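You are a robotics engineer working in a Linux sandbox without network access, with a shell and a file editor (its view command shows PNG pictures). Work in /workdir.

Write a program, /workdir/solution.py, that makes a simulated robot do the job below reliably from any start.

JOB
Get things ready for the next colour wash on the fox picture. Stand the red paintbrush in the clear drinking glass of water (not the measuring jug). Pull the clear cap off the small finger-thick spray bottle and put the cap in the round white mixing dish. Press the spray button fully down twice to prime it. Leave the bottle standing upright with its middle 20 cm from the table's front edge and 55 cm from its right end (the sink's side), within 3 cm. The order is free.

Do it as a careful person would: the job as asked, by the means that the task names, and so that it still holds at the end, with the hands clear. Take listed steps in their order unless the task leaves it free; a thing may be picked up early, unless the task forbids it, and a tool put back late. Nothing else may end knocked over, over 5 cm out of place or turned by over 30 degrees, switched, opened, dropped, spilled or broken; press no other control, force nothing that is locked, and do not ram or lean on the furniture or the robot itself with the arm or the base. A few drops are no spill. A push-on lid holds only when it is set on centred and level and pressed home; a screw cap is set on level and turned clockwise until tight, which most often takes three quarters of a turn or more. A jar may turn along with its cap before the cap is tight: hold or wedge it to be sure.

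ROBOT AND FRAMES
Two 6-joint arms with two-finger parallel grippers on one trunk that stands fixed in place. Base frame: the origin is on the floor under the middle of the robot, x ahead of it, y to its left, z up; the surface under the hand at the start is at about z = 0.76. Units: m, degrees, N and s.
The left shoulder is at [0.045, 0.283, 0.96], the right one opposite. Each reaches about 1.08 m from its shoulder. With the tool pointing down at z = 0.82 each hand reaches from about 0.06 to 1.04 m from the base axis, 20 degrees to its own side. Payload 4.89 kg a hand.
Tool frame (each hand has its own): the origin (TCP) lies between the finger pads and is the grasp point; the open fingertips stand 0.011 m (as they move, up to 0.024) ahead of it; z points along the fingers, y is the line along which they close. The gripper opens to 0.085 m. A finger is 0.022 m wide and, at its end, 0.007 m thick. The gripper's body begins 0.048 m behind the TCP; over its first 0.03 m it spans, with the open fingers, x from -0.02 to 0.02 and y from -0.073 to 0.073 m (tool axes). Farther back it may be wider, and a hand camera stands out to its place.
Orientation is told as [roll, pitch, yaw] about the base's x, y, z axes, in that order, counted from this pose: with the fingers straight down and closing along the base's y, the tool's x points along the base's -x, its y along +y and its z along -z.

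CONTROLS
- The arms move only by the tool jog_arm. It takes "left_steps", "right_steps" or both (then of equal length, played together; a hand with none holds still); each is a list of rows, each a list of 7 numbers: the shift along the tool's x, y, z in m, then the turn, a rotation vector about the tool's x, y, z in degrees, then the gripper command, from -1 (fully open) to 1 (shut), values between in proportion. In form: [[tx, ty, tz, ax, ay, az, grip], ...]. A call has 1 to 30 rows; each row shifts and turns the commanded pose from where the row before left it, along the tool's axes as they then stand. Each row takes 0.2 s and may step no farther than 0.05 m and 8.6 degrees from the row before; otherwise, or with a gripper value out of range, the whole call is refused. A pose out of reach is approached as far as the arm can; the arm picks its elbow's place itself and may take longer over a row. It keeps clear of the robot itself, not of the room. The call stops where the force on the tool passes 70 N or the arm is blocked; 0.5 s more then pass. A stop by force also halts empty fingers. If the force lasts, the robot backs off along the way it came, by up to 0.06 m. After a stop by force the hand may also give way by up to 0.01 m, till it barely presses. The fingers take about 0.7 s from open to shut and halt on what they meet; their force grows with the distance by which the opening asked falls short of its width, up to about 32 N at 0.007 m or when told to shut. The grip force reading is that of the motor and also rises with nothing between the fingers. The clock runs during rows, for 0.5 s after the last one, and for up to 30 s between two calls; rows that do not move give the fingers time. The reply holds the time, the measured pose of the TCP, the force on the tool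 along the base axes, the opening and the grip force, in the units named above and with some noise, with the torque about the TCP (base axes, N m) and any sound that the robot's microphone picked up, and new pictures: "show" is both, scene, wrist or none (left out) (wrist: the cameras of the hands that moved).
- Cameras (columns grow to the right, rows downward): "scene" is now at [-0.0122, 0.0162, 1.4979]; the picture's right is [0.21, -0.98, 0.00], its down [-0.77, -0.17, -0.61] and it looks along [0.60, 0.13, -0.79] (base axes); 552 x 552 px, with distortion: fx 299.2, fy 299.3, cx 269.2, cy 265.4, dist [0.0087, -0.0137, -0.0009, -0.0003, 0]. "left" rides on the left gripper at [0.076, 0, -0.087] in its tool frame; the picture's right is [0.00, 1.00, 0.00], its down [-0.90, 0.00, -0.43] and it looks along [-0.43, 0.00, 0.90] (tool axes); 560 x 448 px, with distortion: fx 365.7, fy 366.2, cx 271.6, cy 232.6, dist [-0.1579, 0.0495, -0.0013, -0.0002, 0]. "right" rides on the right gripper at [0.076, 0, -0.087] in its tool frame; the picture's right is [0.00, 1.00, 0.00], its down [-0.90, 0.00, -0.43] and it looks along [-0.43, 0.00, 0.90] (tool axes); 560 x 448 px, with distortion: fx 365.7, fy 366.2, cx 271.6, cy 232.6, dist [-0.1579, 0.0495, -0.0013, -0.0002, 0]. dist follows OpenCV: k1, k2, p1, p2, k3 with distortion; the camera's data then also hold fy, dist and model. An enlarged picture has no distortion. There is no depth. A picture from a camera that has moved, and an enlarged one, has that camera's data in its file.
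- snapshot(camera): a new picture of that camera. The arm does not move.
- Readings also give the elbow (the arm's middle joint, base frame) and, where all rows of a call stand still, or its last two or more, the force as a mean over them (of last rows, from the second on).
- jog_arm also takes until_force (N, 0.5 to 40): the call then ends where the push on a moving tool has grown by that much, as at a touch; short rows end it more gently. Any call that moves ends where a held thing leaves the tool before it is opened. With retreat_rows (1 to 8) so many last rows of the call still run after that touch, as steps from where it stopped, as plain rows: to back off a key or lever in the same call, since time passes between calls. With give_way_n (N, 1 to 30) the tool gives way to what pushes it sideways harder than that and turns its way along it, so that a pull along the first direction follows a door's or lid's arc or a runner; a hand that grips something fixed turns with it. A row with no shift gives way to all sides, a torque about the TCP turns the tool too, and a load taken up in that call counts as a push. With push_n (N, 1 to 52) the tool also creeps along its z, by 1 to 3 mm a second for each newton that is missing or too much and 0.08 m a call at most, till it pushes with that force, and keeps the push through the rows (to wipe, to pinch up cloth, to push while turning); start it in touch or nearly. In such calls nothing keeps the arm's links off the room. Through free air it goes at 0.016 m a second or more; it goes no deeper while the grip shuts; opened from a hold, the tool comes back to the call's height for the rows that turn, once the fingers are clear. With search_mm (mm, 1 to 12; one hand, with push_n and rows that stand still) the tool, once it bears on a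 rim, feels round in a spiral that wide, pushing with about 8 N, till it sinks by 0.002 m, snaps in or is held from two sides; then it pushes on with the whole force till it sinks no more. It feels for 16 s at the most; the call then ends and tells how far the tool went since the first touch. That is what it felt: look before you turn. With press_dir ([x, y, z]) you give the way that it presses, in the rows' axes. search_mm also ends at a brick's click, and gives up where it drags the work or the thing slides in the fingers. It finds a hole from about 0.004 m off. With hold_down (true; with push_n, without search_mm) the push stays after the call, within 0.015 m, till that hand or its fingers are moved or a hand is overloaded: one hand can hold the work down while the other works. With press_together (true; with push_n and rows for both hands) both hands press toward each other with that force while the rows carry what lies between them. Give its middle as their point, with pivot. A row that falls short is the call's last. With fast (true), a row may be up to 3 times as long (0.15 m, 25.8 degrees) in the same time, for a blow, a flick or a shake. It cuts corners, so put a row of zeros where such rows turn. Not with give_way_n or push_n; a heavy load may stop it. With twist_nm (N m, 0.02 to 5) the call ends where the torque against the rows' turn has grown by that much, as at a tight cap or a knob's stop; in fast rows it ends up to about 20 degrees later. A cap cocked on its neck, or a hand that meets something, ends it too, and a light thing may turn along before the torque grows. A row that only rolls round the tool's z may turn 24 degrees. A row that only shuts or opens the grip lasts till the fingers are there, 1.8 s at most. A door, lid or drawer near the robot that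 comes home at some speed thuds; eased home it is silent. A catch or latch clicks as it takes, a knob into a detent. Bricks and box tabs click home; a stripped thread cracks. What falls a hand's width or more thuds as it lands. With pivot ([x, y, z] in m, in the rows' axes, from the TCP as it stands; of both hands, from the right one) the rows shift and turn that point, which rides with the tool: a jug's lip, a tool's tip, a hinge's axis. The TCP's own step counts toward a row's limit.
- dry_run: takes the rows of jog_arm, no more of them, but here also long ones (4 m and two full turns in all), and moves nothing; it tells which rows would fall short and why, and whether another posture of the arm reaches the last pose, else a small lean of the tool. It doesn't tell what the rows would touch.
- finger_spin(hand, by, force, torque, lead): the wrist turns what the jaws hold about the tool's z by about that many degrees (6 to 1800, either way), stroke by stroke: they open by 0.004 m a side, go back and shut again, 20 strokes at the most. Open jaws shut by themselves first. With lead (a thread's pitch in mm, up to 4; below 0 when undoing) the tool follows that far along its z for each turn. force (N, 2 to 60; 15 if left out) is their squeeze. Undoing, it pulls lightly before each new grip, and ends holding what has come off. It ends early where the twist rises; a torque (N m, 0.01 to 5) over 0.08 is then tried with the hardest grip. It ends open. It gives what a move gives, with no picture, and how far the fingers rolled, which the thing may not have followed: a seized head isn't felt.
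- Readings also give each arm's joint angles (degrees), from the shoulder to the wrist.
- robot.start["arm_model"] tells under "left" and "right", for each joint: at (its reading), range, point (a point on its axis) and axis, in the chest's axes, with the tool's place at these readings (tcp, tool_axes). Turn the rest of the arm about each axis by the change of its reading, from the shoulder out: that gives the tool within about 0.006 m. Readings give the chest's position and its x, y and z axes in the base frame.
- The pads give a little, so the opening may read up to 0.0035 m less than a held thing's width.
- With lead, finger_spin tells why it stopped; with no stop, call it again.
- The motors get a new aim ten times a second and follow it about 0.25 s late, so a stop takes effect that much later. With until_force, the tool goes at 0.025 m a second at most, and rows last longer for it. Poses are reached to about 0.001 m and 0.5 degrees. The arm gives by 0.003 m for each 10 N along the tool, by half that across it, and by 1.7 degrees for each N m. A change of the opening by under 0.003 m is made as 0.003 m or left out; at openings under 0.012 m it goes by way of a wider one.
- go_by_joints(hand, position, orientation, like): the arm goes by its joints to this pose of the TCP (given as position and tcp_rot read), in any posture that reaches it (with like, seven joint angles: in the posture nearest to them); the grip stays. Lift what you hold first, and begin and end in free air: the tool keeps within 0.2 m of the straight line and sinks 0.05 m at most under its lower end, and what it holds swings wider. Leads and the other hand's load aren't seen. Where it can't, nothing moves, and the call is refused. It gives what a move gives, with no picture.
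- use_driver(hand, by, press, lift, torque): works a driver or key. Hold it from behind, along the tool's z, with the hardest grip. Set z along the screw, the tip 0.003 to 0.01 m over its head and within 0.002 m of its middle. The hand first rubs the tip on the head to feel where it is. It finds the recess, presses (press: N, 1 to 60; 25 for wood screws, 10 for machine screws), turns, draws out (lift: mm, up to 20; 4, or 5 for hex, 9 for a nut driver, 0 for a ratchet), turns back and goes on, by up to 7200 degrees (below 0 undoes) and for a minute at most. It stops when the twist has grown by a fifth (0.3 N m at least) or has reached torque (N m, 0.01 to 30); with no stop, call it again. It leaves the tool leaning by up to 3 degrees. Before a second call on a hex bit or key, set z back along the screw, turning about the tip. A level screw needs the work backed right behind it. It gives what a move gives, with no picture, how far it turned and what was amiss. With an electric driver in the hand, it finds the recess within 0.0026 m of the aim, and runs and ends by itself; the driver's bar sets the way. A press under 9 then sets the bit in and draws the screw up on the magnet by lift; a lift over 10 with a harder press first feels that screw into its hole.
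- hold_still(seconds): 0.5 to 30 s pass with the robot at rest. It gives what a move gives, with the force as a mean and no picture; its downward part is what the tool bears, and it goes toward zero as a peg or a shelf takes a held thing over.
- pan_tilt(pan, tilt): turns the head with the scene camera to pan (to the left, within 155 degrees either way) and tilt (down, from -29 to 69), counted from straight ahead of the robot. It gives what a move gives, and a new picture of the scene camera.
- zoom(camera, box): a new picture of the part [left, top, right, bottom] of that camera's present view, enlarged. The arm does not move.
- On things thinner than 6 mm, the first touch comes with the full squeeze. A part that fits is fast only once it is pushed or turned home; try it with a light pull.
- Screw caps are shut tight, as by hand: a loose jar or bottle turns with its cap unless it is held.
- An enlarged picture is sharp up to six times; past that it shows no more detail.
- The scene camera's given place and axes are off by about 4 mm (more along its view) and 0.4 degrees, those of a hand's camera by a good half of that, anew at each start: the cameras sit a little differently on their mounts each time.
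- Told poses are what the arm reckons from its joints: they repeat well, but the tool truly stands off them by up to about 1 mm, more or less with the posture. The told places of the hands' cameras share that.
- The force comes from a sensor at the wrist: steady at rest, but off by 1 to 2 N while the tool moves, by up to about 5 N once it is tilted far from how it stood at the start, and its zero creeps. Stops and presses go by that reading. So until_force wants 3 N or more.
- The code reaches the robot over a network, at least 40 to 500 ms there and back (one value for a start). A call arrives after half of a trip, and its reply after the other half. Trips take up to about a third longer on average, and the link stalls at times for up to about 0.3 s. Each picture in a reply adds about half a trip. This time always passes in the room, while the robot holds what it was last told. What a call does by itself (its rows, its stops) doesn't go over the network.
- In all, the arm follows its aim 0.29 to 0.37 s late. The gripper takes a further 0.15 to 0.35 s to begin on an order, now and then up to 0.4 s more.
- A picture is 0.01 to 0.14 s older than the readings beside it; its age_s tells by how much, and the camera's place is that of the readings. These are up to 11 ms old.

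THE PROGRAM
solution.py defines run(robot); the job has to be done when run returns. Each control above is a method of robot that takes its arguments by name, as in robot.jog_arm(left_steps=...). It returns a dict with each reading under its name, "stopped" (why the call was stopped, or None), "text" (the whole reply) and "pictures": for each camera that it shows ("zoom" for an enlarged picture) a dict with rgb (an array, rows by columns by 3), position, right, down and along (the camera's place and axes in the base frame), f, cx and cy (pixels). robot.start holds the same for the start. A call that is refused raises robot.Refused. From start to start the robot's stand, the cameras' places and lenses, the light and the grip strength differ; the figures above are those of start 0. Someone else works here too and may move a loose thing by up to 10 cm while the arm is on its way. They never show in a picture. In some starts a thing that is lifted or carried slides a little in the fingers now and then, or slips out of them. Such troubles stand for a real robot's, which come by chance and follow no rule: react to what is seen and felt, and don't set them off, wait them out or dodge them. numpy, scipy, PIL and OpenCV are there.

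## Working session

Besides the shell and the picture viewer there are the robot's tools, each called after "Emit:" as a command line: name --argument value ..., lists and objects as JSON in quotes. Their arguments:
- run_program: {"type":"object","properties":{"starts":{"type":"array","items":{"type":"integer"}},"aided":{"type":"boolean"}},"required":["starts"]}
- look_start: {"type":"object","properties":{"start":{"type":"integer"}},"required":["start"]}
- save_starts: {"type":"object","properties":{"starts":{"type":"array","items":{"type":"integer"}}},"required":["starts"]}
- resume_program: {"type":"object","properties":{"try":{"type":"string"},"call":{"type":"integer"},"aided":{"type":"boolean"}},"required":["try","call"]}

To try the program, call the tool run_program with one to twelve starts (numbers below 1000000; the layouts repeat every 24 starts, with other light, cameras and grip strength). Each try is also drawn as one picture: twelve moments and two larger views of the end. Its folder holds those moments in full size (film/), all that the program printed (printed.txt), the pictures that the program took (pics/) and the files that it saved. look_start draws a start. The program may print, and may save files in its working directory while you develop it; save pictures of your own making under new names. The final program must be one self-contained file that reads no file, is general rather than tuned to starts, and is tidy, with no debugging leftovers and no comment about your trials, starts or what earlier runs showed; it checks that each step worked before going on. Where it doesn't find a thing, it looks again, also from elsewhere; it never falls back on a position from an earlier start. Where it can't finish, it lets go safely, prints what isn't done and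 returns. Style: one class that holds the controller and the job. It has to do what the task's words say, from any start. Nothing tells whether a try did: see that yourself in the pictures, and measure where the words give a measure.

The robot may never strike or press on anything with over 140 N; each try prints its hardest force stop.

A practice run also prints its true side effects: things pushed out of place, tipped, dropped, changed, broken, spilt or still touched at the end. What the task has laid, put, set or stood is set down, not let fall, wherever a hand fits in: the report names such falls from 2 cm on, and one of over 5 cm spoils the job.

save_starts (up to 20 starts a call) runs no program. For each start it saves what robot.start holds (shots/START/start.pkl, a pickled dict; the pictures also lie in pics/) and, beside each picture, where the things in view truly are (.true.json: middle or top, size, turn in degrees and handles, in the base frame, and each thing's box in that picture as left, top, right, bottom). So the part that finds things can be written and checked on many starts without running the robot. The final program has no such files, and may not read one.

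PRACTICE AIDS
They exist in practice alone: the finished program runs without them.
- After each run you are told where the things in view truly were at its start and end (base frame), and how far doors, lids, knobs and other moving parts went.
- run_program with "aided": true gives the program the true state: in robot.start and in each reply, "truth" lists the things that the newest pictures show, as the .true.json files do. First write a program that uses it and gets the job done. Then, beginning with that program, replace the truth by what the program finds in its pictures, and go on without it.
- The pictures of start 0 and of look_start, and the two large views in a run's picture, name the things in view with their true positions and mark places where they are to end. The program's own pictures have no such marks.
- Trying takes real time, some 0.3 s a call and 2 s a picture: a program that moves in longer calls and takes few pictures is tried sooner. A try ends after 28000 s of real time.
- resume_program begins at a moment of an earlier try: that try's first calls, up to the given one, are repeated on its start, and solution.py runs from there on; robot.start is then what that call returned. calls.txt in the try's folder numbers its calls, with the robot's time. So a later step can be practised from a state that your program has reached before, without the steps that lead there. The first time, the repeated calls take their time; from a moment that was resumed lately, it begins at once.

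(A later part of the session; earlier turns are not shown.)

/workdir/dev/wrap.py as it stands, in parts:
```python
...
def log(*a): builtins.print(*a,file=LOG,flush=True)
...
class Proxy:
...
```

Emit:
run_program --starts '[112,113,114,115,116,117,118,119,120,121,122,123]' --aided false

```text
start 112: the program ran to its end; ended at 263 s after 151 calls; force stops 0; side effects: none; picture: runs/027_start112/film.png
truly, at the start (base frame, m): red paintbrush middle [0.563, 0.084, 0.764], turned -57.0 degrees; water glass middle [0.79, 0.011, 0.817], turned -90.0 degrees; small spray bottle middle [0.772, -0.082, 0.798], turned -90.0 degrees; spray button middle [0.772, -0.082, 0.841], slid to -0.0 (shut 0.0, open 0.005); table front top [0.345, 0.1, 0.76], turned -90.0 degrees; blank card middle [0.585, -0.2, 0.76], turned -93.0 degrees; clear ruler middle [0.612, 0.305, 0.761], turned -60.0 degrees; dark red felt pen middle [0.673, 0.254, 0.764], turned -146.0 degrees; dark red pen cap middle [0.635, 0.312, 0.764], turned -146.0 degrees; painted fox card middle [0.68, 0.12, 0.76], turned -92.0 degrees; scarlet felt pen middle [0.673, 0.323, 0.764], turned -157.0 degrees; orange felt pen middle [0.732, 0.224, 0.764], turned 28.0 degrees
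truly, at the end (base frame, m): red paintbrush middle [0.798, -0.007, 0.852], turned 11.0 degrees; water glass middle [0.79, 0.011, 0.817], turned -90.0 degrees; small spray bottle middle [0.418, -0.051, 0.798], turned -90.0 degrees; spray button middle [0.418, -0.051, 0.841], slid to -0.0 (shut 0.0, open 0.005); table front top [0.345, 0.1, 0.76], turned -90.0 degrees; paper ball middle [0.53, -0.53, 0.775], turned -70.0 degrees; pencil middle [0.49, 0.43, 0.764], turned -87.0 degrees; fan rotor middle [0.748, 0.605, 0.875], turned to 0.0 degrees (shut 0.0, open 360.0); pencil sketch card middle [0.59, 0.478, 0.76], turned -86.0 degrees; sponge middle [0.7, -0.785, 0.926]; scarlet pen cap middle [0.646, 0.387, 0.764], turned -157.0 degrees; clear ruler middle [0.612, 0.305, 0.761], turned -60.0 degrees; dark red pen cap middle [0.635, 0.312, 0.764], turned -146.0 degrees; salmon pen cap middle [0.677, 0.343, 0.764], turned -145.0 degrees; scarlet felt pen middle [0.673, 0.323, 0.764], turned -157.0 degrees
truly, parts that move: spray button slides from 0 (shut) to 5 (open) mm: -0 at the start, -0 to 5 on the way, -0 at the end; fan rotor turns from 0 (shut) to 360 (open) degrees: 0 at the start, 0 to 0 on the way, 0 at the end
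Press 1: the button went fully down.
Press 2: the button went fully down.
The job is done.

start 113: the program ran to its end; ended at 258 s after 151 calls; force stops 0; side effects: none; picture: runs/027_start113/film.png
truly, at the start (base frame, m): red paintbrush middle [0.563, 0.034, 0.764], turned -57.0 degrees; water glass middle [0.79, -0.039, 0.817], turned -90.0 degrees; small spray bottle middle [0.772, -0.132, 0.798], turned -90.0 degrees; spray button middle [0.772, -0.132, 0.841], slid to -0.0 (shut 0.0, open 0.005); table front top [0.345, 0.05, 0.76], turned -90.0 degrees; clear ruler middle [0.612, 0.255, 0.761], turned -60.0 degrees; mixing dish middle [0.75, -0.42, 0.769], turned -90.0 degrees; dark red pen cap middle [0.635, 0.262, 0.764], turned -146.0 degrees; red paint pan middle [0.715, -0.318, 0.766], turned -10.0 degrees; paper ball middle [0.53, -0.58, 0.775], turned -70.0 degrees; dark red felt pen middle [0.673, 0.204, 0.764], turned -146.0 degrees; ink pad middle [0.73, -0.57, 0.768], turned -90.0 degrees; scarlet felt pen middle [0.673, 0.273, 0.764], turned -157.0 degrees; yellow paint pan middle [0.715, -0.28, 0.766], turned -50.0 degrees; green paint pan middle [0.755, -0.318, 0.766], turned 110.0 degrees; blank card middle [0.585, -0.25, 0.76], turned -93.0 degrees
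truly, at the end (base frame, m): red paintbrush middle [0.799, -0.062, 0.856], turned 14.0 degrees; water glass middle [0.79, -0.039, 0.817], turned -90.0 degrees; small spray bottle middle [0.421, -0.101, 0.798], turned -90.0 degrees; spray button middle [0.421, -0.101, 0.841], slid to -0.0 (shut 0.0, open 0.005); table front top [0.345, 0.05, 0.76], turned -90.0 degrees; paper ball middle [0.53, -0.58, 0.775], turned -70.0 degrees; fan rotor middle [0.748, 0.555, 0.875], turned to 0.0 degrees (shut 0.0, open 360.0); pencil middle [0.49, 0.38, 0.764], turned -87.0 degrees; pencil sketch card middle [0.59, 0.428, 0.76], turned -86.0 degrees; scarlet pen cap middle [0.646, 0.337, 0.764], turned -157.0 degrees; sponge middle [0.7, -0.835, 0.926]; dark red pen cap middle [0.635, 0.262, 0.764], turned -146.0 degrees; clear ruler middle [0.612, 0.255, 0.761], turned -60.0 degrees
truly, parts that move: spray button slides from 0 (shut) to 5 (open) mm: -0 at the start, -0 to 5 on the way, -0 at the end; fan rotor turns from 0 (shut) to 360 (open) degrees: 0 at the start, 0 to 0 on the way, 0 at the end; fan switch slides from 0 (shut) to 12 (open) mm: 0 at the start, 0 to 0 on the way, 0 at the end
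Press 1: the button went fully down.
Press 2: the button went fully down.
The job is done.

start 114: the program ran to its end; ended at 246 s after 151 calls; force stops 0; side effects: none; picture: runs/027_start114/film.png
truly, at the start (base frame, m): red paintbrush middle [0.563, 0.083, 0.764], turned -57.0 degrees; water glass middle [0.79, 0.011, 0.817], turned -90.0 degrees; small spray bottle middle [0.772, -0.082, 0.798], turned -90.0 degrees; spray button middle [0.772, -0.082, 0.841], slid to -0.0 (shut 0.0, open 0.005); table front top [0.345, 0.1, 0.76], turned -90.0 degrees; blank card middle [0.585, -0.2, 0.76], turned -93.0 degrees; red paint pan middle [0.715, -0.268, 0.766], turned -10.0 degrees; yellow paint pan middle [0.715, -0.23, 0.766], turned -50.0 degrees; painted fox card middle [0.68, 0.12, 0.76], turned -92.0 degrees; mixing dish middle [0.75, -0.37, 0.769], turned -90.0 degrees; green paint pan middle [0.755, -0.268, 0.766], turned 110.0 degrees; paint tin middle [0.735, -0.23, 0.766], turned -90.0 degrees; orange paint pan middle [0.715, -0.192, 0.766], turned -90.0 degrees; dark red felt pen middle [0.674, 0.254, 0.764], turned -146.0 degrees; blue paint pan middle [0.755, -0.23, 0.766], turned 70.0 degrees; clear ruler middle [0.612, 0.305, 0.761], turned -60.0 degrees
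truly, at the end (base frame, m): red paintbrush middle [0.797, -0.013, 0.856], turned 13.0 degrees; water glass middle [0.79, 0.011, 0.817], turned -90.0 degrees; small spray bottle middle [0.423, -0.049, 0.798], turned -90.0 degrees; spray button middle [0.423, -0.049, 0.841], slid to -0.0 (shut 0.0, open 0.005); table front top [0.345, 0.1, 0.76], turned -90.0 degrees; paper ball middle [0.53, -0.53, 0.775], turned -70.0 degrees; pencil middle [0.49, 0.43, 0.764], turned -87.0 degrees; pencil sketch card middle [0.59, 0.478, 0.76], turned -86.0 degrees; fan rotor middle [0.748, 0.605, 0.875], turned to 0.0 degrees (shut 0.0, open 360.0); sponge middle [0.7, -0.785, 0.926]; scarlet pen cap middle [0.646, 0.387, 0.764], turned -157.0 degrees; clear ruler middle [0.612, 0.305, 0.761], turned -60.0 degrees; dark red pen cap middle [0.635, 0.312, 0.764], turned -146.0 degrees; salmon pen cap middle [0.677, 0.343, 0.764], turned -145.0 degrees; scarlet felt pen middle [0.674, 0.322, 0.764], turned -157.0 degrees
truly, parts that move: spray button slides from 0 (shut) to 5 (open) mm: -0 at the start, -0 to -0 on the way, -0 at the end; fan rotor turns from 0 (shut) to 360 (open) degrees: 0 at the start, 0 to 0 on the way, 0 at the end
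Press 1: the button went fully down.
Press 2: the button went fully down.
The job is done.

start 115: the program ran to its end; ended at 481 s after 293 calls; force stops 0; side effects: none; picture: runs/027_start115/film.png
truly, at the start (base frame, m): red paintbrush middle [0.563, 0.033, 0.764], turned -57.0 degrees; water glass middle [0.79, -0.039, 0.817], turned -90.0 degrees; small spray bottle middle [0.772, -0.132, 0.798], turned -90.0 degrees; spray button middle [0.772, -0.132, 0.841], slid to -0.0 (shut 0.0, open 0.005); table front top [0.345, 0.05, 0.76], turned -90.0 degrees; blank card middle [0.585, -0.25, 0.76], turned -93.0 degrees; spray bottle cap middle [0.772, -0.132, 0.837], turned -90.0 degrees
truly, at the end (base frame, m): red paintbrush middle [0.797, -0.063, 0.857], turned 14.0 degrees; water glass middle [0.79, -0.039, 0.817], turned -90.0 degrees; small spray bottle middle [0.42, -0.099, 0.798], turned -90.0 degrees; spray button middle [0.42, -0.099, 0.841], slid to -0.0 (shut 0.0, open 0.005); table front top [0.345, 0.05, 0.76], turned -90.0 degrees; fan rotor middle [0.748, 0.555, 0.875], turned to 0.0 degrees (shut 0.0, open 360.0); paper ball middle [0.53, -0.58, 0.775], turned -70.0 degrees; pencil middle [0.49, 0.38, 0.764], turned -87.0 degrees; pencil sketch card middle [0.59, 0.428, 0.76], turned -86.0 degrees; scarlet pen cap middle [0.646, 0.337, 0.764], turned -157.0 degrees; sponge middle [0.7, -0.835, 0.926]; dark red pen cap middle [0.635, 0.262, 0.764], turned -146.0 degrees
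truly, parts that move: spray button slides from 0 (shut) to 5 (open) mm: -0 at the start, -0 to 5 on the way, -0 at the end; fan rotor turns from 0 (shut) to 360 (open) degrees: 0 at the start, 0 to 0 on the way, 0 at the end; fan switch slides from 0 (shut) to 12 (open) mm: 0 at the start, 0 to 0 on the way, 0 at the end
Trouble: the cap slipped out of the fingers.
Trouble: the cap slipped out of the fingers.
Trouble: the cap slipped out of the fingers.
Press 1: the button went fully down.
Press 2: the button went fully down.
The job is done.

start 116: the program ran to its end; ended at 257 s after 155 calls; force stops 0; side effects: none; picture: runs/027_start116/film.png
truly, at the start (base frame, m): red paintbrush middle [0.563, 0.083, 0.764], turned -57.0 degrees; water glass middle [0.79, 0.011, 0.817], turned -90.0 degrees; small spray bottle middle [0.772, -0.082, 0.798], turned -90.0 degrees; spray button middle [0.772, -0.082, 0.841], slid to -0.0 (shut 0.0, open 0.005); table front top [0.345, 0.1, 0.76], turned -90.0 degrees; blank card middle [0.585, -0.2, 0.76], turned -93.0 degrees; red paint pan middle [0.715, -0.268, 0.766], turned -10.0 degrees; yellow paint pan middle [0.715, -0.23, 0.766], turned -50.0 degrees; orange paint pan middle [0.715, -0.192, 0.766], turned -90.0 degrees; paint tin middle [0.735, -0.23, 0.766], turned -90.0 degrees; spray bottle cap middle [0.772, -0.082, 0.837], turned -90.0 degrees; green paint pan middle [0.755, -0.268, 0.766], turned 110.0 degrees; blue paint pan middle [0.755, -0.23, 0.766], turned 70.0 degrees; mixing dish middle [0.75, -0.37, 0.769], turned -90.0 degrees; brown paint pan middle [0.755, -0.192, 0.766], turned 30.0 degrees; paper ball middle [0.53, -0.53, 0.775], turned -70.0 degrees
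truly, at the end (base frame, m): red paintbrush middle [0.807, 0.0, 0.852], turned 13.0 degrees; water glass middle [0.79, 0.011, 0.817], turned -90.0 degrees; small spray bottle middle [0.424, -0.049, 0.798], turned -91.0 degrees; spray button middle [0.424, -0.049, 0.841], slid to -0.0 (shut 0.0, open 0.005); table front top [0.345, 0.1, 0.76], turned -90.0 degrees; pencil middle [0.49, 0.43, 0.764], turned -87.0 degrees; paper ball middle [0.53, -0.53, 0.775], turned -70.0 degrees; pencil sketch card middle [0.59, 0.478, 0.76], turned -86.0 degrees; fan rotor middle [0.748, 0.605, 0.875], turned to 0.0 degrees (shut 0.0, open 360.0); sponge middle [0.7, -0.785, 0.926]; scarlet pen cap middle [0.646, 0.387, 0.764], turned -157.0 degrees; clear ruler middle [0.612, 0.305, 0.761], turned -60.0 degrees; dark red pen cap middle [0.635, 0.312, 0.764], turned -146.0 degrees; salmon pen cap middle [0.677, 0.343, 0.764], turned -145.0 degrees; scarlet felt pen middle [0.674, 0.322, 0.764], turned -157.0 degrees
truly, parts that move: spray button slides from 0 (shut) to 5 (open) mm: -0 at the start, -0 to 5 on the way, -0 at the end; fan rotor turns from 0 (shut) to 360 (open) degrees: 0 at the start, 0 to 0 on the way, 0 at the end
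Press 1: the button went fully down.
Press 2: the button went fully down.
The job is done.

start 117: the program ran to its end; ended at 253 s after 151 calls; force stops 0; side effects: none; picture: runs/027_start117/film.png
truly, at the start (base frame, m): red paintbrush middle [0.563, 0.083, 0.764], turned -57.0 degrees; water glass middle [0.79, 0.011, 0.817], turned -90.0 degrees; small spray bottle middle [0.772, -0.082, 0.798], turned -90.0 degrees; table front top [0.345, 0.1, 0.76], turned -90.0 degrees; blank card middle [0.585, -0.2, 0.76], turned -93.0 degrees; painted fox card middle [0.68, 0.12, 0.76], turned -92.0 degrees; red paint pan middle [0.715, -0.268, 0.766], turned -10.0 degrees; yellow paint pan middle [0.715, -0.23, 0.766], turned -50.0 degrees; dark red felt pen middle [0.674, 0.254, 0.764], turned -146.0 degrees; clear ruler middle [0.612, 0.305, 0.761], turned -60.0 degrees; orange paint pan middle [0.715, -0.192, 0.766], turned -90.0 degrees; dark red pen cap middle [0.635, 0.312, 0.764], turned -146.0 degrees; paint tin middle [0.735, -0.23, 0.766], turned -90.0 degrees; orange felt pen middle [0.732, 0.224, 0.764], turned 28.0 degrees; green paint pan middle [0.755, -0.268, 0.766], turned 110.0 degrees; blue paint pan middle [0.755, -0.23, 0.766], turned 70.0 degrees
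truly, at the end (base frame, m): red paintbrush middle [0.799, -0.012, 0.856], turned 12.0 degrees; water glass middle [0.79, 0.011, 0.817], turned -90.0 degrees; small spray bottle middle [0.417, -0.051, 0.798], turned -90.0 degrees; spray button middle [0.417, -0.051, 0.841], slid to -0.0 (shut 0.0, open 0.005); table front top [0.345, 0.1, 0.76], turned -90.0 degrees; paper ball middle [0.53, -0.53, 0.775], turned -70.0 degrees; pencil middle [0.49, 0.43, 0.764], turned -87.0 degrees; fan rotor middle [0.748, 0.605, 0.875], turned to 0.0 degrees (shut 0.0, open 360.0); pencil sketch card middle [0.59, 0.478, 0.76], turned -86.0 degrees; sponge middle [0.7, -0.785, 0.926]; scarlet pen cap middle [0.646, 0.387, 0.764], turned -157.0 degrees; clear ruler middle [0.612, 0.305, 0.761], turned -60.0 degrees; dark red pen cap middle [0.635, 0.312, 0.764], turned -146.0 degrees; salmon pen cap middle [0.677, 0.343, 0.764], turned -145.0 degrees; scarlet felt pen middle [0.674, 0.322, 0.764], turned -157.0 degrees
truly, parts that move: fan rotor turns from 0 (shut) to 360 (open) degrees: 0 at the start, 0 to 0 on the way, 0 at the end; spray button slides from 0 (shut) to 5 (open) mm: -0 at the start, -0 to -0 on the way, -0 at the end
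Press 1: the button went fully down.
Press 2: the button went fully down.
The job is done.

start 118: the program ran to its end; ended at 267 s after 151 calls; force stops 0; side effects: none; picture: runs/027_start118/film.png
truly, at the start (base frame, m): red paintbrush middle [0.563, 0.083, 0.764], turned -57.0 degrees; water glass middle [0.79, 0.011, 0.817], turned -90.0 degrees; small spray bottle middle [0.772, -0.082, 0.798], turned -90.0 degrees; spray button middle [0.772, -0.082, 0.841], slid to -0.0 (shut 0.0, open 0.005); table front top [0.345, 0.1, 0.76], turned -90.0 degrees; dark red felt pen middle [0.674, 0.254, 0.764], turned -146.0 degrees; painted fox card middle [0.68, 0.12, 0.76], turned -92.0 degrees; orange felt pen middle [0.732, 0.224, 0.764], turned 28.0 degrees; clear ruler middle [0.612, 0.305, 0.761], turned -60.0 degrees; dark red pen cap middle [0.635, 0.312, 0.764], turned -146.0 degrees; salmon felt pen middle [0.716, 0.285, 0.764], turned -145.0 degrees; scarlet felt pen middle [0.674, 0.322, 0.764], turned -157.0 degrees; orange pen cap middle [0.765, 0.162, 0.764], turned 28.0 degrees; salmon pen cap middle [0.677, 0.343, 0.764], turned -145.0 degrees; red paint pan middle [0.715, -0.268, 0.766], turned -10.0 degrees; eraser middle [0.811, 0.156, 0.765], turned -52.0 degrees
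truly, at the end (base frame, m): red paintbrush middle [0.8, -0.013, 0.857], turned 14.0 degrees; water glass middle [0.79, 0.011, 0.817], turned -90.0 degrees; small spray bottle middle [0.427, -0.05, 0.798], turned -90.0 degrees; spray button middle [0.427, -0.05, 0.841], slid to -0.0 (shut 0.0, open 0.005); table front top [0.345, 0.1, 0.76], turned -90.0 degrees; paper ball middle [0.53, -0.53, 0.775], turned -70.0 degrees; pencil middle [0.49, 0.43, 0.764], turned -87.0 degrees; fan rotor middle [0.748, 0.605, 0.875], turned to 0.0 degrees (shut 0.0, open 360.0); pencil sketch card middle [0.59, 0.478, 0.76], turned -86.0 degrees; sponge middle [0.7, -0.785, 0.926]; scarlet pen cap middle [0.646, 0.387, 0.764], turned -157.0 degrees; clear ruler middle [0.612, 0.305, 0.761], turned -60.0 degrees; dark red pen cap middle [0.635, 0.312, 0.764], turned -146.0 degrees; salmon pen cap middle [0.677, 0.343, 0.764], turned -145.0 degrees; scarlet felt pen middle [0.674, 0.322, 0.764], turned -157.0 degrees
truly, parts that move: spray button slides from 0 (shut) to 5 (open) mm: -0 at the start, -0 to 5 on the way, -0 at the end; fan rotor turns from 0 (shut) to 360 (open) degrees: 0 at the start, 0 to 0 on the way, 0 at the end
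Press 1: the button went fully down.
Press 2: the button went fully down.
The job is done.

start 119: the program ran to its end; ended at 261 s after 153 calls; force stops 0; side effects: none; picture: runs/027_start119/film.png
truly, at the start (base frame, m): red paintbrush middle [0.563, 0.084, 0.764], turned -57.0 degrees; water glass middle [0.79, 0.011, 0.817], turned -90.0 degrees; small spray bottle middle [0.772, -0.082, 0.798], turned -90.0 degrees; spray button middle [0.772, -0.082, 0.841], slid to -0.0 (shut 0.0, open 0.005); table front top [0.345, 0.1, 0.76], turned -90.0 degrees; dark red pen cap middle [0.635, 0.312, 0.764], turned -146.0 degrees; clear ruler middle [0.612, 0.305, 0.761], turned -60.0 degrees; dark red felt pen middle [0.673, 0.254, 0.764], turned -146.0 degrees; scarlet felt pen middle [0.673, 0.323, 0.764], turned -157.0 degrees; salmon pen cap middle [0.677, 0.343, 0.764], turned -145.0 degrees; salmon felt pen middle [0.716, 0.285, 0.764], turned -145.0 degrees; scarlet pen cap middle [0.646, 0.387, 0.764], turned -157.0 degrees; orange felt pen middle [0.732, 0.224, 0.764], turned 28.0 degrees; painted fox card middle [0.68, 0.12, 0.76], turned -92.0 degrees; plum felt pen middle [0.806, 0.333, 0.766], turned 128.0 degrees; violet felt pen middle [0.813, 0.325, 0.766], turned 128.0 degrees
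truly, at the end (base frame, m): red paintbrush middle [0.794, -0.014, 0.857], turned 15.0 degrees; water glass middle [0.79, 0.011, 0.817], turned -90.0 degrees; small spray bottle middle [0.422, -0.052, 0.798], turned -90.0 degrees; spray button middle [0.422, -0.052, 0.841], slid to -0.0 (shut 0.0, open 0.005); table front top [0.345, 0.1, 0.76], turned -90.0 degrees; paper ball middle [0.53, -0.53, 0.775], turned -70.0 degrees; pencil middle [0.49, 0.43, 0.764], turned -87.0 degrees; fan rotor middle [0.748, 0.605, 0.875], turned to 0.0 degrees (shut 0.0, open 360.0); pencil sketch card middle [0.59, 0.478, 0.76], turned -86.0 degrees; sponge middle [0.7, -0.785, 0.926]; scarlet pen cap middle [0.646, 0.387, 0.764], turned -157.0 degrees; clear ruler middle [0.612, 0.305, 0.761], turned -60.0 degrees; dark red pen cap middle [0.635, 0.312, 0.764], turned -146.0 degrees; salmon pen cap middle [0.677, 0.343, 0.764], turned -145.0 degrees; scarlet felt pen middle [0.673, 0.323, 0.764], turned -157.0 degrees
truly, parts that move: spray button slides from 0 (shut) to 5 (open) mm: -0 at the start, -0 to 5 on the way, -0 at the end; fan rotor turns from 0 (shut) to 360 (open) degrees: 0 at the start, 0 to 0 on the way, 0 at the end
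Press 1: the button went fully down.
Press 2: the button went fully down.
The job is done.

start 120: the program ran to its end; ended at 243 s after 151 calls; force stops 0; side effects: none; picture: runs/027_start120/film.png
truly, at the start (base frame, m): red paintbrush middle [0.563, 0.134, 0.764], turned -57.0 degrees; water glass middle [0.79, 0.061, 0.817], turned -90.0 degrees; small spray bottle middle [0.772, -0.032, 0.798], turned -90.0 degrees; spray button middle [0.772, -0.032, 0.841], slid to -0.0 (shut 0.0, open 0.005); table front top [0.345, 0.15, 0.76], turned -90.0 degrees; painted fox card middle [0.68, 0.17, 0.76], turned -92.0 degrees; blank card middle [0.585, -0.15, 0.76], turned -93.0 degrees; dark red felt pen middle [0.673, 0.304, 0.764], turned -146.0 degrees; clear ruler middle [0.612, 0.355, 0.761], turned -60.0 degrees; dark red pen cap middle [0.635, 0.362, 0.764], turned -146.0 degrees; spray bottle cap middle [0.772, -0.032, 0.837], turned -90.0 degrees; orange felt pen middle [0.732, 0.274, 0.764], turned 28.0 degrees; orange paint pan middle [0.715, -0.142, 0.766], turned -90.0 degrees; yellow paint pan middle [0.715, -0.18, 0.766], turned -50.0 degrees; scarlet felt pen middle [0.673, 0.373, 0.764], turned -157.0 degrees; red paint pan middle [0.715, -0.218, 0.766], turned -10.0 degrees
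truly, at the end (base frame, m): red paintbrush middle [0.794, 0.036, 0.857], turned 15.0 degrees; water glass middle [0.79, 0.061, 0.817], turned -90.0 degrees; small spray bottle middle [0.418, -0.001, 0.798], turned -90.0 degrees; spray button middle [0.418, -0.001, 0.841], slid to -0.0 (shut 0.0, open 0.005); table front top [0.345, 0.15, 0.76], turned -90.0 degrees; sponge middle [0.7, -0.735, 0.926]; pencil middle [0.49, 0.48, 0.764], turned -87.0 degrees; paper ball middle [0.53, -0.48, 0.775], turned -70.0 degrees; pencil sketch card middle [0.59, 0.528, 0.76], turned -86.0 degrees; scarlet pen cap middle [0.646, 0.437, 0.764], turned -157.0 degrees; clear ruler middle [0.612, 0.355, 0.761], turned -60.0 degrees; dark red pen cap middle [0.635, 0.362, 0.764], turned -146.0 degrees; fan rotor middle [0.748, 0.655, 0.875], turned to 0.0 degrees (shut 0.0, open 360.0); salmon pen cap middle [0.677, 0.393, 0.764], turned -145.0 degrees; scarlet felt pen middle [0.673, 0.373, 0.764], turned -157.0 degrees
truly, parts that move: spray button slides from 0 (shut) to 5 (open) mm: -0 at the start, -0 to -0 on the way, -0 at the end; fan rotor turns from 0 (shut) to 360 (open) degrees: 0 at the start, 0 to 0 on the way, 0 at the end
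Press 1: the button went fully down.
Press 2: the button went fully down.
The job is done.

start 121: the program ran to its end; ended at 253 s after 152 calls; force stops 0; side effects: none; picture: runs/027_start121/film.png
truly, at the start (base frame, m): red paintbrush middle [0.563, 0.033, 0.764], turned -57.0 degrees; water glass middle [0.79, -0.039, 0.817], turned -90.0 degrees; small spray bottle middle [0.772, -0.132, 0.798], turned -90.0 degrees; spray button middle [0.772, -0.132, 0.841], slid to -0.0 (shut 0.0, open 0.005); table front top [0.345, 0.05, 0.76], turned -90.0 degrees; blank card middle [0.585, -0.25, 0.76], turned -93.0 degrees; red paint pan middle [0.715, -0.318, 0.766], turned -10.0 degrees; yellow paint pan middle [0.715, -0.28, 0.766], turned -50.0 degrees; mixing dish middle [0.75, -0.42, 0.769], turned -90.0 degrees; paper ball middle [0.53, -0.58, 0.775], turned -70.0 degrees; green paint pan middle [0.755, -0.318, 0.766], turned 110.0 degrees; orange paint pan middle [0.715, -0.242, 0.766], turned -90.0 degrees; paint tin middle [0.735, -0.28, 0.766], turned -90.0 degrees; blue paint pan middle [0.755, -0.28, 0.766], turned 70.0 degrees; spray bottle cap middle [0.772, -0.132, 0.837], turned -90.0 degrees; brown paint pan middle [0.755, -0.242, 0.766], turned 30.0 degrees
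truly, at the end (base frame, m): red paintbrush middle [0.795, -0.063, 0.856], turned 15.0 degrees; water glass middle [0.79, -0.039, 0.817], turned -90.0 degrees; small spray bottle middle [0.423, -0.1, 0.798], turned -90.0 degrees; spray button middle [0.423, -0.1, 0.841], slid to -0.0 (shut 0.0, open 0.005); table front top [0.345, 0.05, 0.76], turned -90.0 degrees; paper ball middle [0.53, -0.58, 0.775], turned -70.0 degrees; fan rotor middle [0.748, 0.555, 0.875], turned to 0.0 degrees (shut 0.0, open 360.0); pencil middle [0.49, 0.38, 0.764], turned -87.0 degrees; pencil sketch card middle [0.59, 0.428, 0.76], turned -86.0 degrees; scarlet pen cap middle [0.646, 0.337, 0.764], turned -157.0 degrees; sponge middle [0.7, -0.835, 0.926]; dark red pen cap middle [0.635, 0.262, 0.764], turned -146.0 degrees; clear ruler middle [0.612, 0.255, 0.761], turned -60.0 degrees
truly, parts that move: spray button slides from 0 (shut) to 5 (open) mm: -0 at the start, -0 to -0 on the way, -0 at the end; fan rotor turns from 0 (shut) to 360 (open) degrees: 0 at the start, 0 to 0 on the way, 0 at the end; fan switch slides from 0 (shut) to 12 (open) mm: 0 at the start, 0 to 0 on the way, 0 at the end
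Press 1: the button went fully down.
Press 2: the button went fully down.
The job is done.

start 122: the program ran to its end; ended at 867 s after 488 calls; force stops 0; side effects: none; picture: runs/027_start122/film.png
truly, at the start (base frame, m): red paintbrush middle [0.563, 0.084, 0.764], turned -57.0 degrees; water glass middle [0.79, 0.011, 0.817], turned -90.0 degrees; small spray bottle middle [0.772, -0.082, 0.798], turned -90.0 degrees; spray button middle [0.772, -0.082, 0.841], slid to -0.0 (shut 0.0, open 0.005); table front top [0.345, 0.1, 0.76], turned -90.0 degrees; clear ruler middle [0.612, 0.305, 0.761], turned -60.0 degrees; dark red felt pen middle [0.673, 0.254, 0.764], turned -146.0 degrees; dark red pen cap middle [0.635, 0.312, 0.764], turned -146.0 degrees; red paint pan middle [0.715, -0.268, 0.766], turned -10.0 degrees; mixing dish middle [0.75, -0.37, 0.769], turned -90.0 degrees; painted fox card middle [0.68, 0.12, 0.76], turned -92.0 degrees; yellow paint pan middle [0.715, -0.23, 0.766], turned -50.0 degrees; green paint pan middle [0.755, -0.268, 0.766], turned 110.0 degrees; scarlet felt pen middle [0.673, 0.323, 0.764], turned -157.0 degrees; paint tin middle [0.735, -0.23, 0.766], turned -90.0 degrees; blank card middle [0.585, -0.2, 0.76], turned -93.0 degrees
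truly, at the end (base frame, m): red paintbrush middle [0.799, -0.012, 0.856], turned 8.0 degrees; water glass middle [0.79, 0.011, 0.817], turned -90.0 degrees; small spray bottle middle [0.419, -0.052, 0.798], turned -90.0 degrees; spray button middle [0.419, -0.052, 0.841], slid to -0.0 (shut 0.0, open 0.005); table front top [0.345, 0.1, 0.76], turned -90.0 degrees; paper ball middle [0.53, -0.53, 0.775], turned -70.0 degrees; pencil middle [0.49, 0.43, 0.764], turned -87.0 degrees; pencil sketch card middle [0.59, 0.478, 0.76], turned -86.0 degrees; fan rotor middle [0.748, 0.605, 0.875], turned to 0.0 degrees (shut 0.0, open 360.0); sponge middle [0.7, -0.785, 0.926]; scarlet pen cap middle [0.646, 0.387, 0.764], turned -157.0 degrees; clear ruler middle [0.612, 0.305, 0.761], turned -60.0 degrees; dark red pen cap middle [0.635, 0.312, 0.764], turned -146.0 degrees; salmon pen cap middle [0.677, 0.343, 0.764], turned -145.0 degrees; scarlet felt pen middle [0.673, 0.323, 0.764], turned -157.0 degrees
truly, parts that move: spray button slides from 0 (shut) to 5 (open) mm: -0 at the start, -0 to 5 on the way, -0 at the end; fan rotor turns from 0 (shut) to 360 (open) degrees: 0 at the start, 0 to 0 on the way, 0 at the end
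Trouble: the spray bottle found no firm place to rest.
While clearing the right hand: the spray bottle found no firm place to rest
Trouble: the cap slipped out of the fingers.
Trouble: the cap slipped out of the fingers.
Trouble: the cap slipped out of the fingers.
Press 1: the button went fully down.
Press 2: the button went fully down.
The job is done.

start 123: the program ran to its end; ended at 269 s after 151 calls; force stops 0; side effects: none; picture: runs/027_start123/film.png
truly, at the start (base frame, m): red paintbrush middle [0.563, 0.133, 0.764], turned -57.0 degrees; water glass middle [0.79, 0.061, 0.817], turned -90.0 degrees; small spray bottle middle [0.772, -0.032, 0.798], turned -90.0 degrees; table front top [0.345, 0.15, 0.76], turned -90.0 degrees; blank card middle [0.585, -0.15, 0.76], turned -93.0 degrees; red paint pan middle [0.715, -0.218, 0.766], turned -10.0 degrees; paper ball middle [0.53, -0.48, 0.775], turned -70.0 degrees; yellow paint pan middle [0.715, -0.18, 0.766], turned -50.0 degrees; orange paint pan middle [0.715, -0.142, 0.766], turned -90.0 degrees; paint tin middle [0.735, -0.18, 0.766], turned -90.0 degrees; clear ruler middle [0.612, 0.355, 0.761], turned -60.0 degrees; green paint pan middle [0.755, -0.218, 0.766], turned 110.0 degrees; mixing dish middle [0.75, -0.32, 0.769], turned -90.0 degrees; dark red pen cap middle [0.635, 0.362, 0.764], turned -146.0 degrees; blue paint pan middle [0.755, -0.18, 0.766], turned 70.0 degrees; dark red felt pen middle [0.674, 0.304, 0.764], turned -146.0 degrees
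truly, at the end (base frame, m): red paintbrush middle [0.798, 0.037, 0.857], turned 15.0 degrees; water glass middle [0.79, 0.061, 0.817], turned -90.0 degrees; small spray bottle middle [0.422, 0.0, 0.798], turned -92.0 degrees; spray button middle [0.422, 0.0, 0.841], slid to -0.0 (shut 0.0, open 0.005); table front top [0.345, 0.15, 0.76], turned -90.0 degrees; sponge middle [0.7, -0.735, 0.926]; pencil middle [0.49, 0.48, 0.764], turned -87.0 degrees; paper ball middle [0.53, -0.48, 0.775], turned -70.0 degrees; pencil sketch card middle [0.59, 0.528, 0.76], turned -86.0 degrees; scarlet pen cap middle [0.646, 0.437, 0.764], turned -157.0 degrees; clear ruler middle [0.612, 0.355, 0.761], turned -60.0 degrees; dark red pen cap middle [0.635, 0.362, 0.764], turned -146.0 degrees; fan rotor middle [0.748, 0.655, 0.875], turned to 0.0 degrees (shut 0.0, open 360.0); salmon pen cap middle [0.677, 0.393, 0.764], turned -145.0 degrees; scarlet felt pen middle [0.674, 0.372, 0.764], turned -157.0 degrees
truly, parts that move: fan rotor turns from 0 (shut) to 360 (open) degrees: 0 at the start, 0 to 0 on the way, 0 at the end; spray button slides from 0 (shut) to 5 (open) mm: -0 at the start, -0 to -0 on the way, -0 at the end
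Press 1: the button went fully down.
Press 2: the button went fully down.
The job is done.
```

View /workdir/runs/027_start122/film.png

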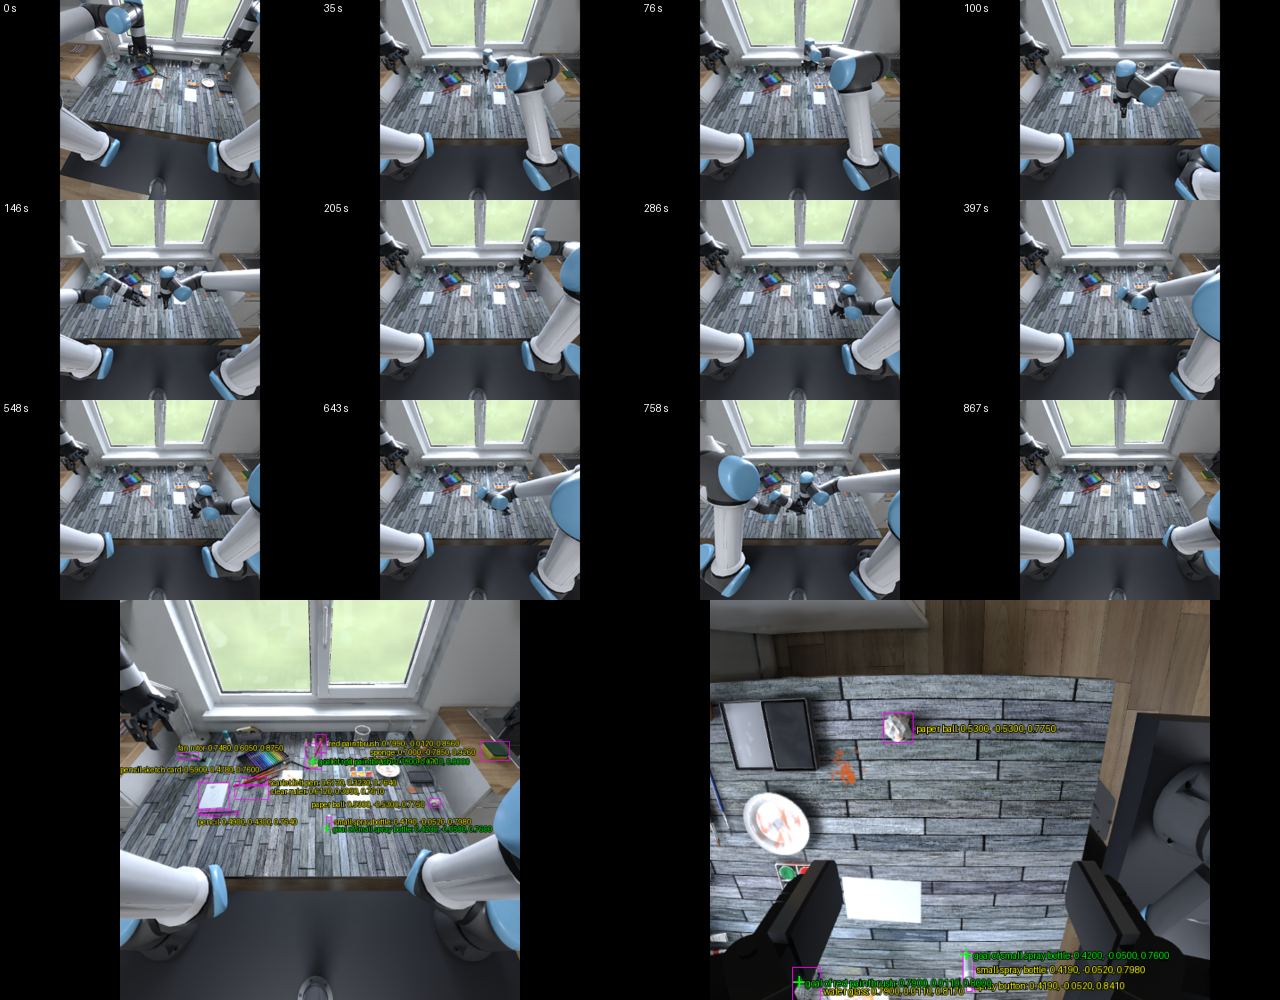

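```bash
cd /workdir && cp solution.py tmp/v027.py; for s in 112 113 114 117 118 120 121 123; do echo -n "$s: "; grep hold_still runs/027_start$s/calls.txt | tr '\n' ';'; echo; done; sed -n 18,60p runs/027_start122/calls.txt | tr '\n' ';'; echo; python3 tmp/chk.py 027
```

```text
112: 100 157.0 s hold_still;103 166.1 s hold_still;
113: 100 151.8 s hold_still;103 160.7 s hold_still;
114: 100 144.1 s hold_still;103 152.8 s hold_still;
117: 100 149.6 s hold_still;103 158.4 s hold_still;
118: 100 157.6 s hold_still;103 166.6 s hold_still;
120: 100 141.1 s hold_still;103 149.7 s hold_still;
121: 101 150.5 s hold_still;104 159.4 s hold_still;
123: 100 159.9 s hold_still;103 168.9 s hold_still;
18 24.0 s snapshot;19 26.4 s jog_arm;20 26.6 s snapshot;21 28.3 s jog_arm;22 29.3 s jog_arm;23 33.3 s jog_arm;24 35.1 s jog_arm;25 36.6 s jog_arm;26 41.0 s jog_arm;27 42.1 s jog_arm;28 43.2 s jog_arm;29 44.3 s jog_arm;30 45.4 s jog_arm;31 49.8 s jog_arm;32 51.1 s jog_arm;33 52.2 s jog_arm;34 53.3 s jog_arm;35 54.9 s jog_arm;36 56.8 s jog_arm;37 58.0 s jog_arm;38 61.9 s jog_arm;39 62.9 s jog_arm;40 65.3 s jog_arm;41 69.0 s jog_arm;42 69.2 s snapshot;43 70.9 s jog_arm;44 71.1 s snapshot;45 73.6 s jog_arm;46 73.8 s snapshot;47 75.5 s jog_arm;48 76.5 s jog_arm;49 80.6 s jog_arm;50 82.4 s jog_arm;51 83.9 s jog_arm;52 88.3 s jog_arm;53 90.5 s jog_arm;54 92.2 s jog_arm;55 94.0 s jog_arm;56 95.0 s jog_arm;57 96.7 s jog_arm;58 98.1 s jog_arm;59 99.5 s jog_arm;60 99.7 s snapshot;
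112 dish 0.84 off:[0.29, 0.17, 0.31, 0.31] glass [0.68, 0.26] cap [0.43, 0.24]
113 dish 0.84 off:[0.25, 0.21, 0.34, 0.34] glass [0.7, 0.24] cap [0.45, 0.25]
114 dish 0.83 off:[0.36, 0.23, 0.36, 0.28] glass [0.81, 0.27] cap [0.38, 0.2]
115 dish 0.75 off:[0.39, 0.24, 0.43, 0.29] glass [0.84, 0.26] cap [0.5, 0.22]
116 dish 0.90 off:[0.42, 0.2, 0.28, 0.24] glass [0.56, 0.25] cap [0.59, 0.26]
117 dish 0.86 off:[0.32, 0.19, 0.29, 0.37] glass [0.75, 0.27] cap [0.47, 0.25]
118 dish 0.67 off:[0.33, 0.24, 0.41, 0.39] glass [0.78, 0.26] cap [0.47, 0.26]
119 dish 0.82 off:[0.36, 0.21, 0.36, 0.27] glass [0.68, 0.28] cap [0.41, 0.25]
120 dish 0.82 off:[0.25, 0.21, 0.31, 0.26] glass [0.7, 0.26] cap [0.39, 0.26]
121 dish 0.63 off:[0.37, 0.24, 0.4, 0.27] glass [0.82, 0.27] cap [0.48, 0.27]
122 dish 0.87 off:[0.3, 0.15, 0.3, 0.3] glass [0.65, 0.26] cap [0.45, 0.3]
123 dish 0.72 off:[0.34, 0.19, 0.36, 0.34] glass [0.75, 0.25] cap [0.42, 0.21]
```

View /workdir/tmp/a.png

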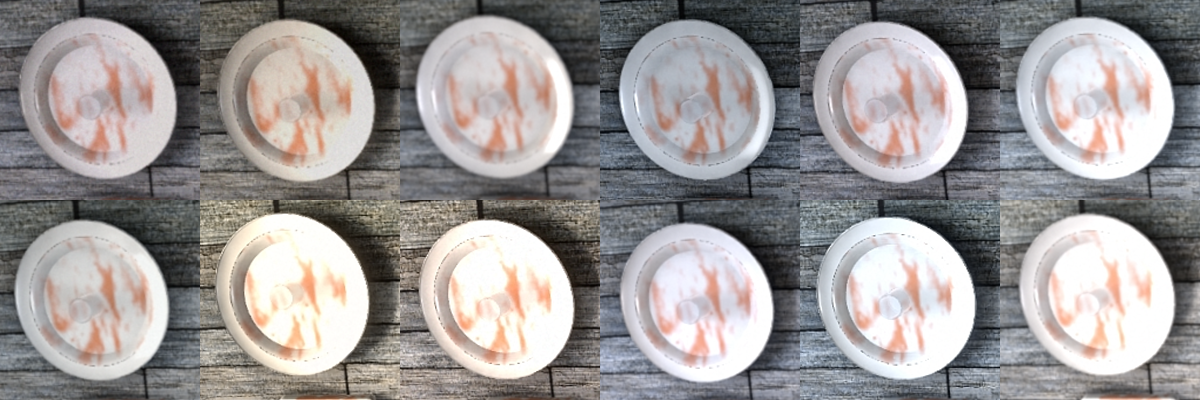

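```bash
cd /workdir && cat > tmp/btn.py <<'EOF'
_note=Proxy.note
def note(s,r):
    _note(s,r)
    T={t['name']:t for t in r.get('truth') or []}
    if r.get('stopped'): log('      STOP',r['stopped'])
    if 'click' in str(r.get('heard')): log('      CLICK; button in reply:',T.get('spray button'),'| listed',len(T)); s.peek=True
Proxy.note=note
def HOOK(s,name,kw,where):
    if getattr(s,'peek',False):
        s.peek=False; r=s.r.snapshot(camera='left'); log('      SNAP',[t for t in r['truth'] if 'button' in t['name']])
LIMIT=600
EOF
cat dev/main.py dev/wrap.py tmp/btn.py > solution.py
```

```text
(no output)
```

Emit:
run_program --starts '[114,115,122]' --aided true

```text
start 114: the program ran to its end; ended at 380 s after 230 calls; force stops 0; side effects: none; picture: runs/028_start114/film.png
truly, at the start (base frame, m): red paintbrush middle [0.563, 0.083, 0.764], turned -57.0 degrees; water glass middle [0.79, 0.011, 0.817], turned -90.0 degrees; small spray bottle middle [0.772, -0.082, 0.798], turned -90.0 degrees; spray button middle [0.772, -0.082, 0.841], slid to -0.0 (shut 0.0, open 0.005); table front top [0.345, 0.1, 0.76], turned -90.0 degrees; blank card middle [0.585, -0.2, 0.76], turned -93.0 degrees; red paint pan middle [0.715, -0.268, 0.766], turned -10.0 degrees; yellow paint pan middle [0.715, -0.23, 0.766], turned -50.0 degrees; painted fox card middle [0.68, 0.12, 0.76], turned -92.0 degrees; mixing dish middle [0.75, -0.37, 0.769], turned -90.0 degrees; green paint pan middle [0.755, -0.268, 0.766], turned 110.0 degrees; paint tin middle [0.735, -0.23, 0.766], turned -90.0 degrees; orange paint pan middle [0.715, -0.192, 0.766], turned -90.0 degrees; dark red felt pen middle [0.674, 0.254, 0.764], turned -146.0 degrees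; blue paint pan middle [0.755, -0.23, 0.766], turned 70.0 degrees; clear ruler middle [0.612, 0.305, 0.761], turned -60.0 degrees
truly, at the end (base frame, m): red paintbrush middle [0.797, -0.013, 0.856], turned 22.0 degrees; water glass middle [0.79, 0.011, 0.817], turned -90.0 degrees; small spray bottle middle [0.423, -0.049, 0.798], turned -90.0 degrees; spray button middle [0.423, -0.049, 0.841], slid to -0.0 (shut 0.0, open 0.005); table front top [0.345, 0.1, 0.76], turned -90.0 degrees; paper ball middle [0.53, -0.53, 0.775], turned -70.0 degrees; pencil middle [0.49, 0.43, 0.764], turned -87.0 degrees; pencil sketch card middle [0.59, 0.478, 0.76], turned -86.0 degrees; fan rotor middle [0.748, 0.605, 0.875], turned to 0.0 degrees (shut 0.0, open 360.0); sponge middle [0.7, -0.785, 0.926]; scarlet pen cap middle [0.646, 0.387, 0.764], turned -157.0 degrees; clear ruler middle [0.612, 0.305, 0.761], turned -60.0 degrees; dark red pen cap middle [0.635, 0.312, 0.764], turned -146.0 degrees; salmon pen cap middle [0.677, 0.343, 0.764], turned -145.0 degrees; scarlet felt pen middle [0.674, 0.322, 0.764], turned -157.0 degrees
truly, parts that move: spray button slides from 0 (shut) to 5 (open) mm: -0 at the start, -0 to 5 on the way, -0 at the end; fan rotor turns from 0 (shut) to 360 (open) degrees: 0 at the start, 0 to 0 on the way, 0 at the end
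Trouble: the cap slipped out of the fingers.
Press 1: the button went fully down.
Press 2: the button went fully down.
The job is done.

start 115: the program ran to its end; ended at 388 s after 231 calls; force stops 0; side effects: none; picture: runs/028_start115/film.png
truly, at the start (base frame, m): red paintbrush middle [0.563, 0.033, 0.764], turned -57.0 degrees; water glass middle [0.79, -0.039, 0.817], turned -90.0 degrees; small spray bottle middle [0.772, -0.132, 0.798], turned -90.0 degrees; spray button middle [0.772, -0.132, 0.841], slid to -0.0 (shut 0.0, open 0.005); table front top [0.345, 0.05, 0.76], turned -90.0 degrees; blank card middle [0.585, -0.25, 0.76], turned -93.0 degrees; spray bottle cap middle [0.772, -0.132, 0.837], turned -90.0 degrees
truly, at the end (base frame, m): red paintbrush middle [0.796, -0.063, 0.857], turned 17.0 degrees; water glass middle [0.79, -0.039, 0.817], turned -90.0 degrees; small spray bottle middle [0.421, -0.1, 0.798], turned -90.0 degrees; spray button middle [0.421, -0.1, 0.841], slid to -0.0 (shut 0.0, open 0.005); table front top [0.345, 0.05, 0.76], turned -90.0 degrees; fan rotor middle [0.748, 0.555, 0.875], turned to 0.0 degrees (shut 0.0, open 360.0); paper ball middle [0.53, -0.58, 0.775], turned -70.0 degrees; pencil middle [0.49, 0.38, 0.764], turned -87.0 degrees; pencil sketch card middle [0.59, 0.428, 0.76], turned -86.0 degrees; scarlet pen cap middle [0.646, 0.337, 0.764], turned -157.0 degrees; sponge middle [0.7, -0.835, 0.926]
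truly, parts that move: spray button slides from 0 (shut) to 5 (open) mm: -0 at the start, -0 to 5 on the way, -0 at the end; fan rotor turns from 0 (shut) to 360 (open) degrees: 0 at the start, 0 to 0 on the way, 0 at the end; fan switch slides from 0 (shut) to 12 (open) mm: 0 at the start, 0 to 0 on the way, 0 at the end
Trouble: the cap slipped out of the fingers.
Press 1: the button went fully down.
Press 2: the button went fully down.
The job is done.

start 122: the program ran to its end; ended at 260 s after 154 calls; force stops 0; side effects: none; picture: runs/028_start122/film.png
truly, at the start (base frame, m): red paintbrush middle [0.563, 0.084, 0.764], turned -57.0 degrees; water glass middle [0.79, 0.011, 0.817], turned -90.0 degrees; small spray bottle middle [0.772, -0.082, 0.798], turned -90.0 degrees; spray button middle [0.772, -0.082, 0.841], slid to -0.0 (shut 0.0, open 0.005); table front top [0.345, 0.1, 0.76], turned -90.0 degrees; clear ruler middle [0.612, 0.305, 0.761], turned -60.0 degrees; dark red felt pen middle [0.673, 0.254, 0.764], turned -146.0 degrees; dark red pen cap middle [0.635, 0.312, 0.764], turned -146.0 degrees; red paint pan middle [0.715, -0.268, 0.766], turned -10.0 degrees; mixing dish middle [0.75, -0.37, 0.769], turned -90.0 degrees; painted fox card middle [0.68, 0.12, 0.76], turned -92.0 degrees; yellow paint pan middle [0.715, -0.23, 0.766], turned -50.0 degrees; green paint pan middle [0.755, -0.268, 0.766], turned 110.0 degrees; scarlet felt pen middle [0.673, 0.323, 0.764], turned -157.0 degrees; paint tin middle [0.735, -0.23, 0.766], turned -90.0 degrees; blank card middle [0.585, -0.2, 0.76], turned -93.0 degrees
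truly, at the end (base frame, m): red paintbrush middle [0.798, -0.013, 0.857], turned 12.0 degrees; water glass middle [0.79, 0.011, 0.817], turned -90.0 degrees; small spray bottle middle [0.419, -0.051, 0.798], turned -90.0 degrees; spray button middle [0.419, -0.051, 0.841], slid to -0.0 (shut 0.0, open 0.005); table front top [0.345, 0.1, 0.76], turned -90.0 degrees; paper ball middle [0.53, -0.53, 0.775], turned -70.0 degrees; pencil middle [0.49, 0.43, 0.764], turned -87.0 degrees; pencil sketch card middle [0.59, 0.478, 0.76], turned -86.0 degrees; fan rotor middle [0.748, 0.605, 0.875], turned to 0.0 degrees (shut 0.0, open 360.0); sponge middle [0.7, -0.785, 0.926]; scarlet pen cap middle [0.646, 0.387, 0.764], turned -157.0 degrees; clear ruler middle [0.612, 0.305, 0.761], turned -60.0 degrees; dark red pen cap middle [0.635, 0.312, 0.764], turned -146.0 degrees; salmon pen cap middle [0.677, 0.343, 0.764], turned -145.0 degrees; scarlet felt pen middle [0.673, 0.323, 0.764], turned -157.0 degrees
truly, parts that move: spray button slides from 0 (shut) to 5 (open) mm: -0 at the start, -0 to 5 on the way, -0 at the end; fan rotor turns from 0 (shut) to 360 (open) degrees: 0 at the start, 0 to 0 on the way, 0 at the end
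Press 1: the button went fully down.
Press 2: the button went fully down.
The job is done.
```

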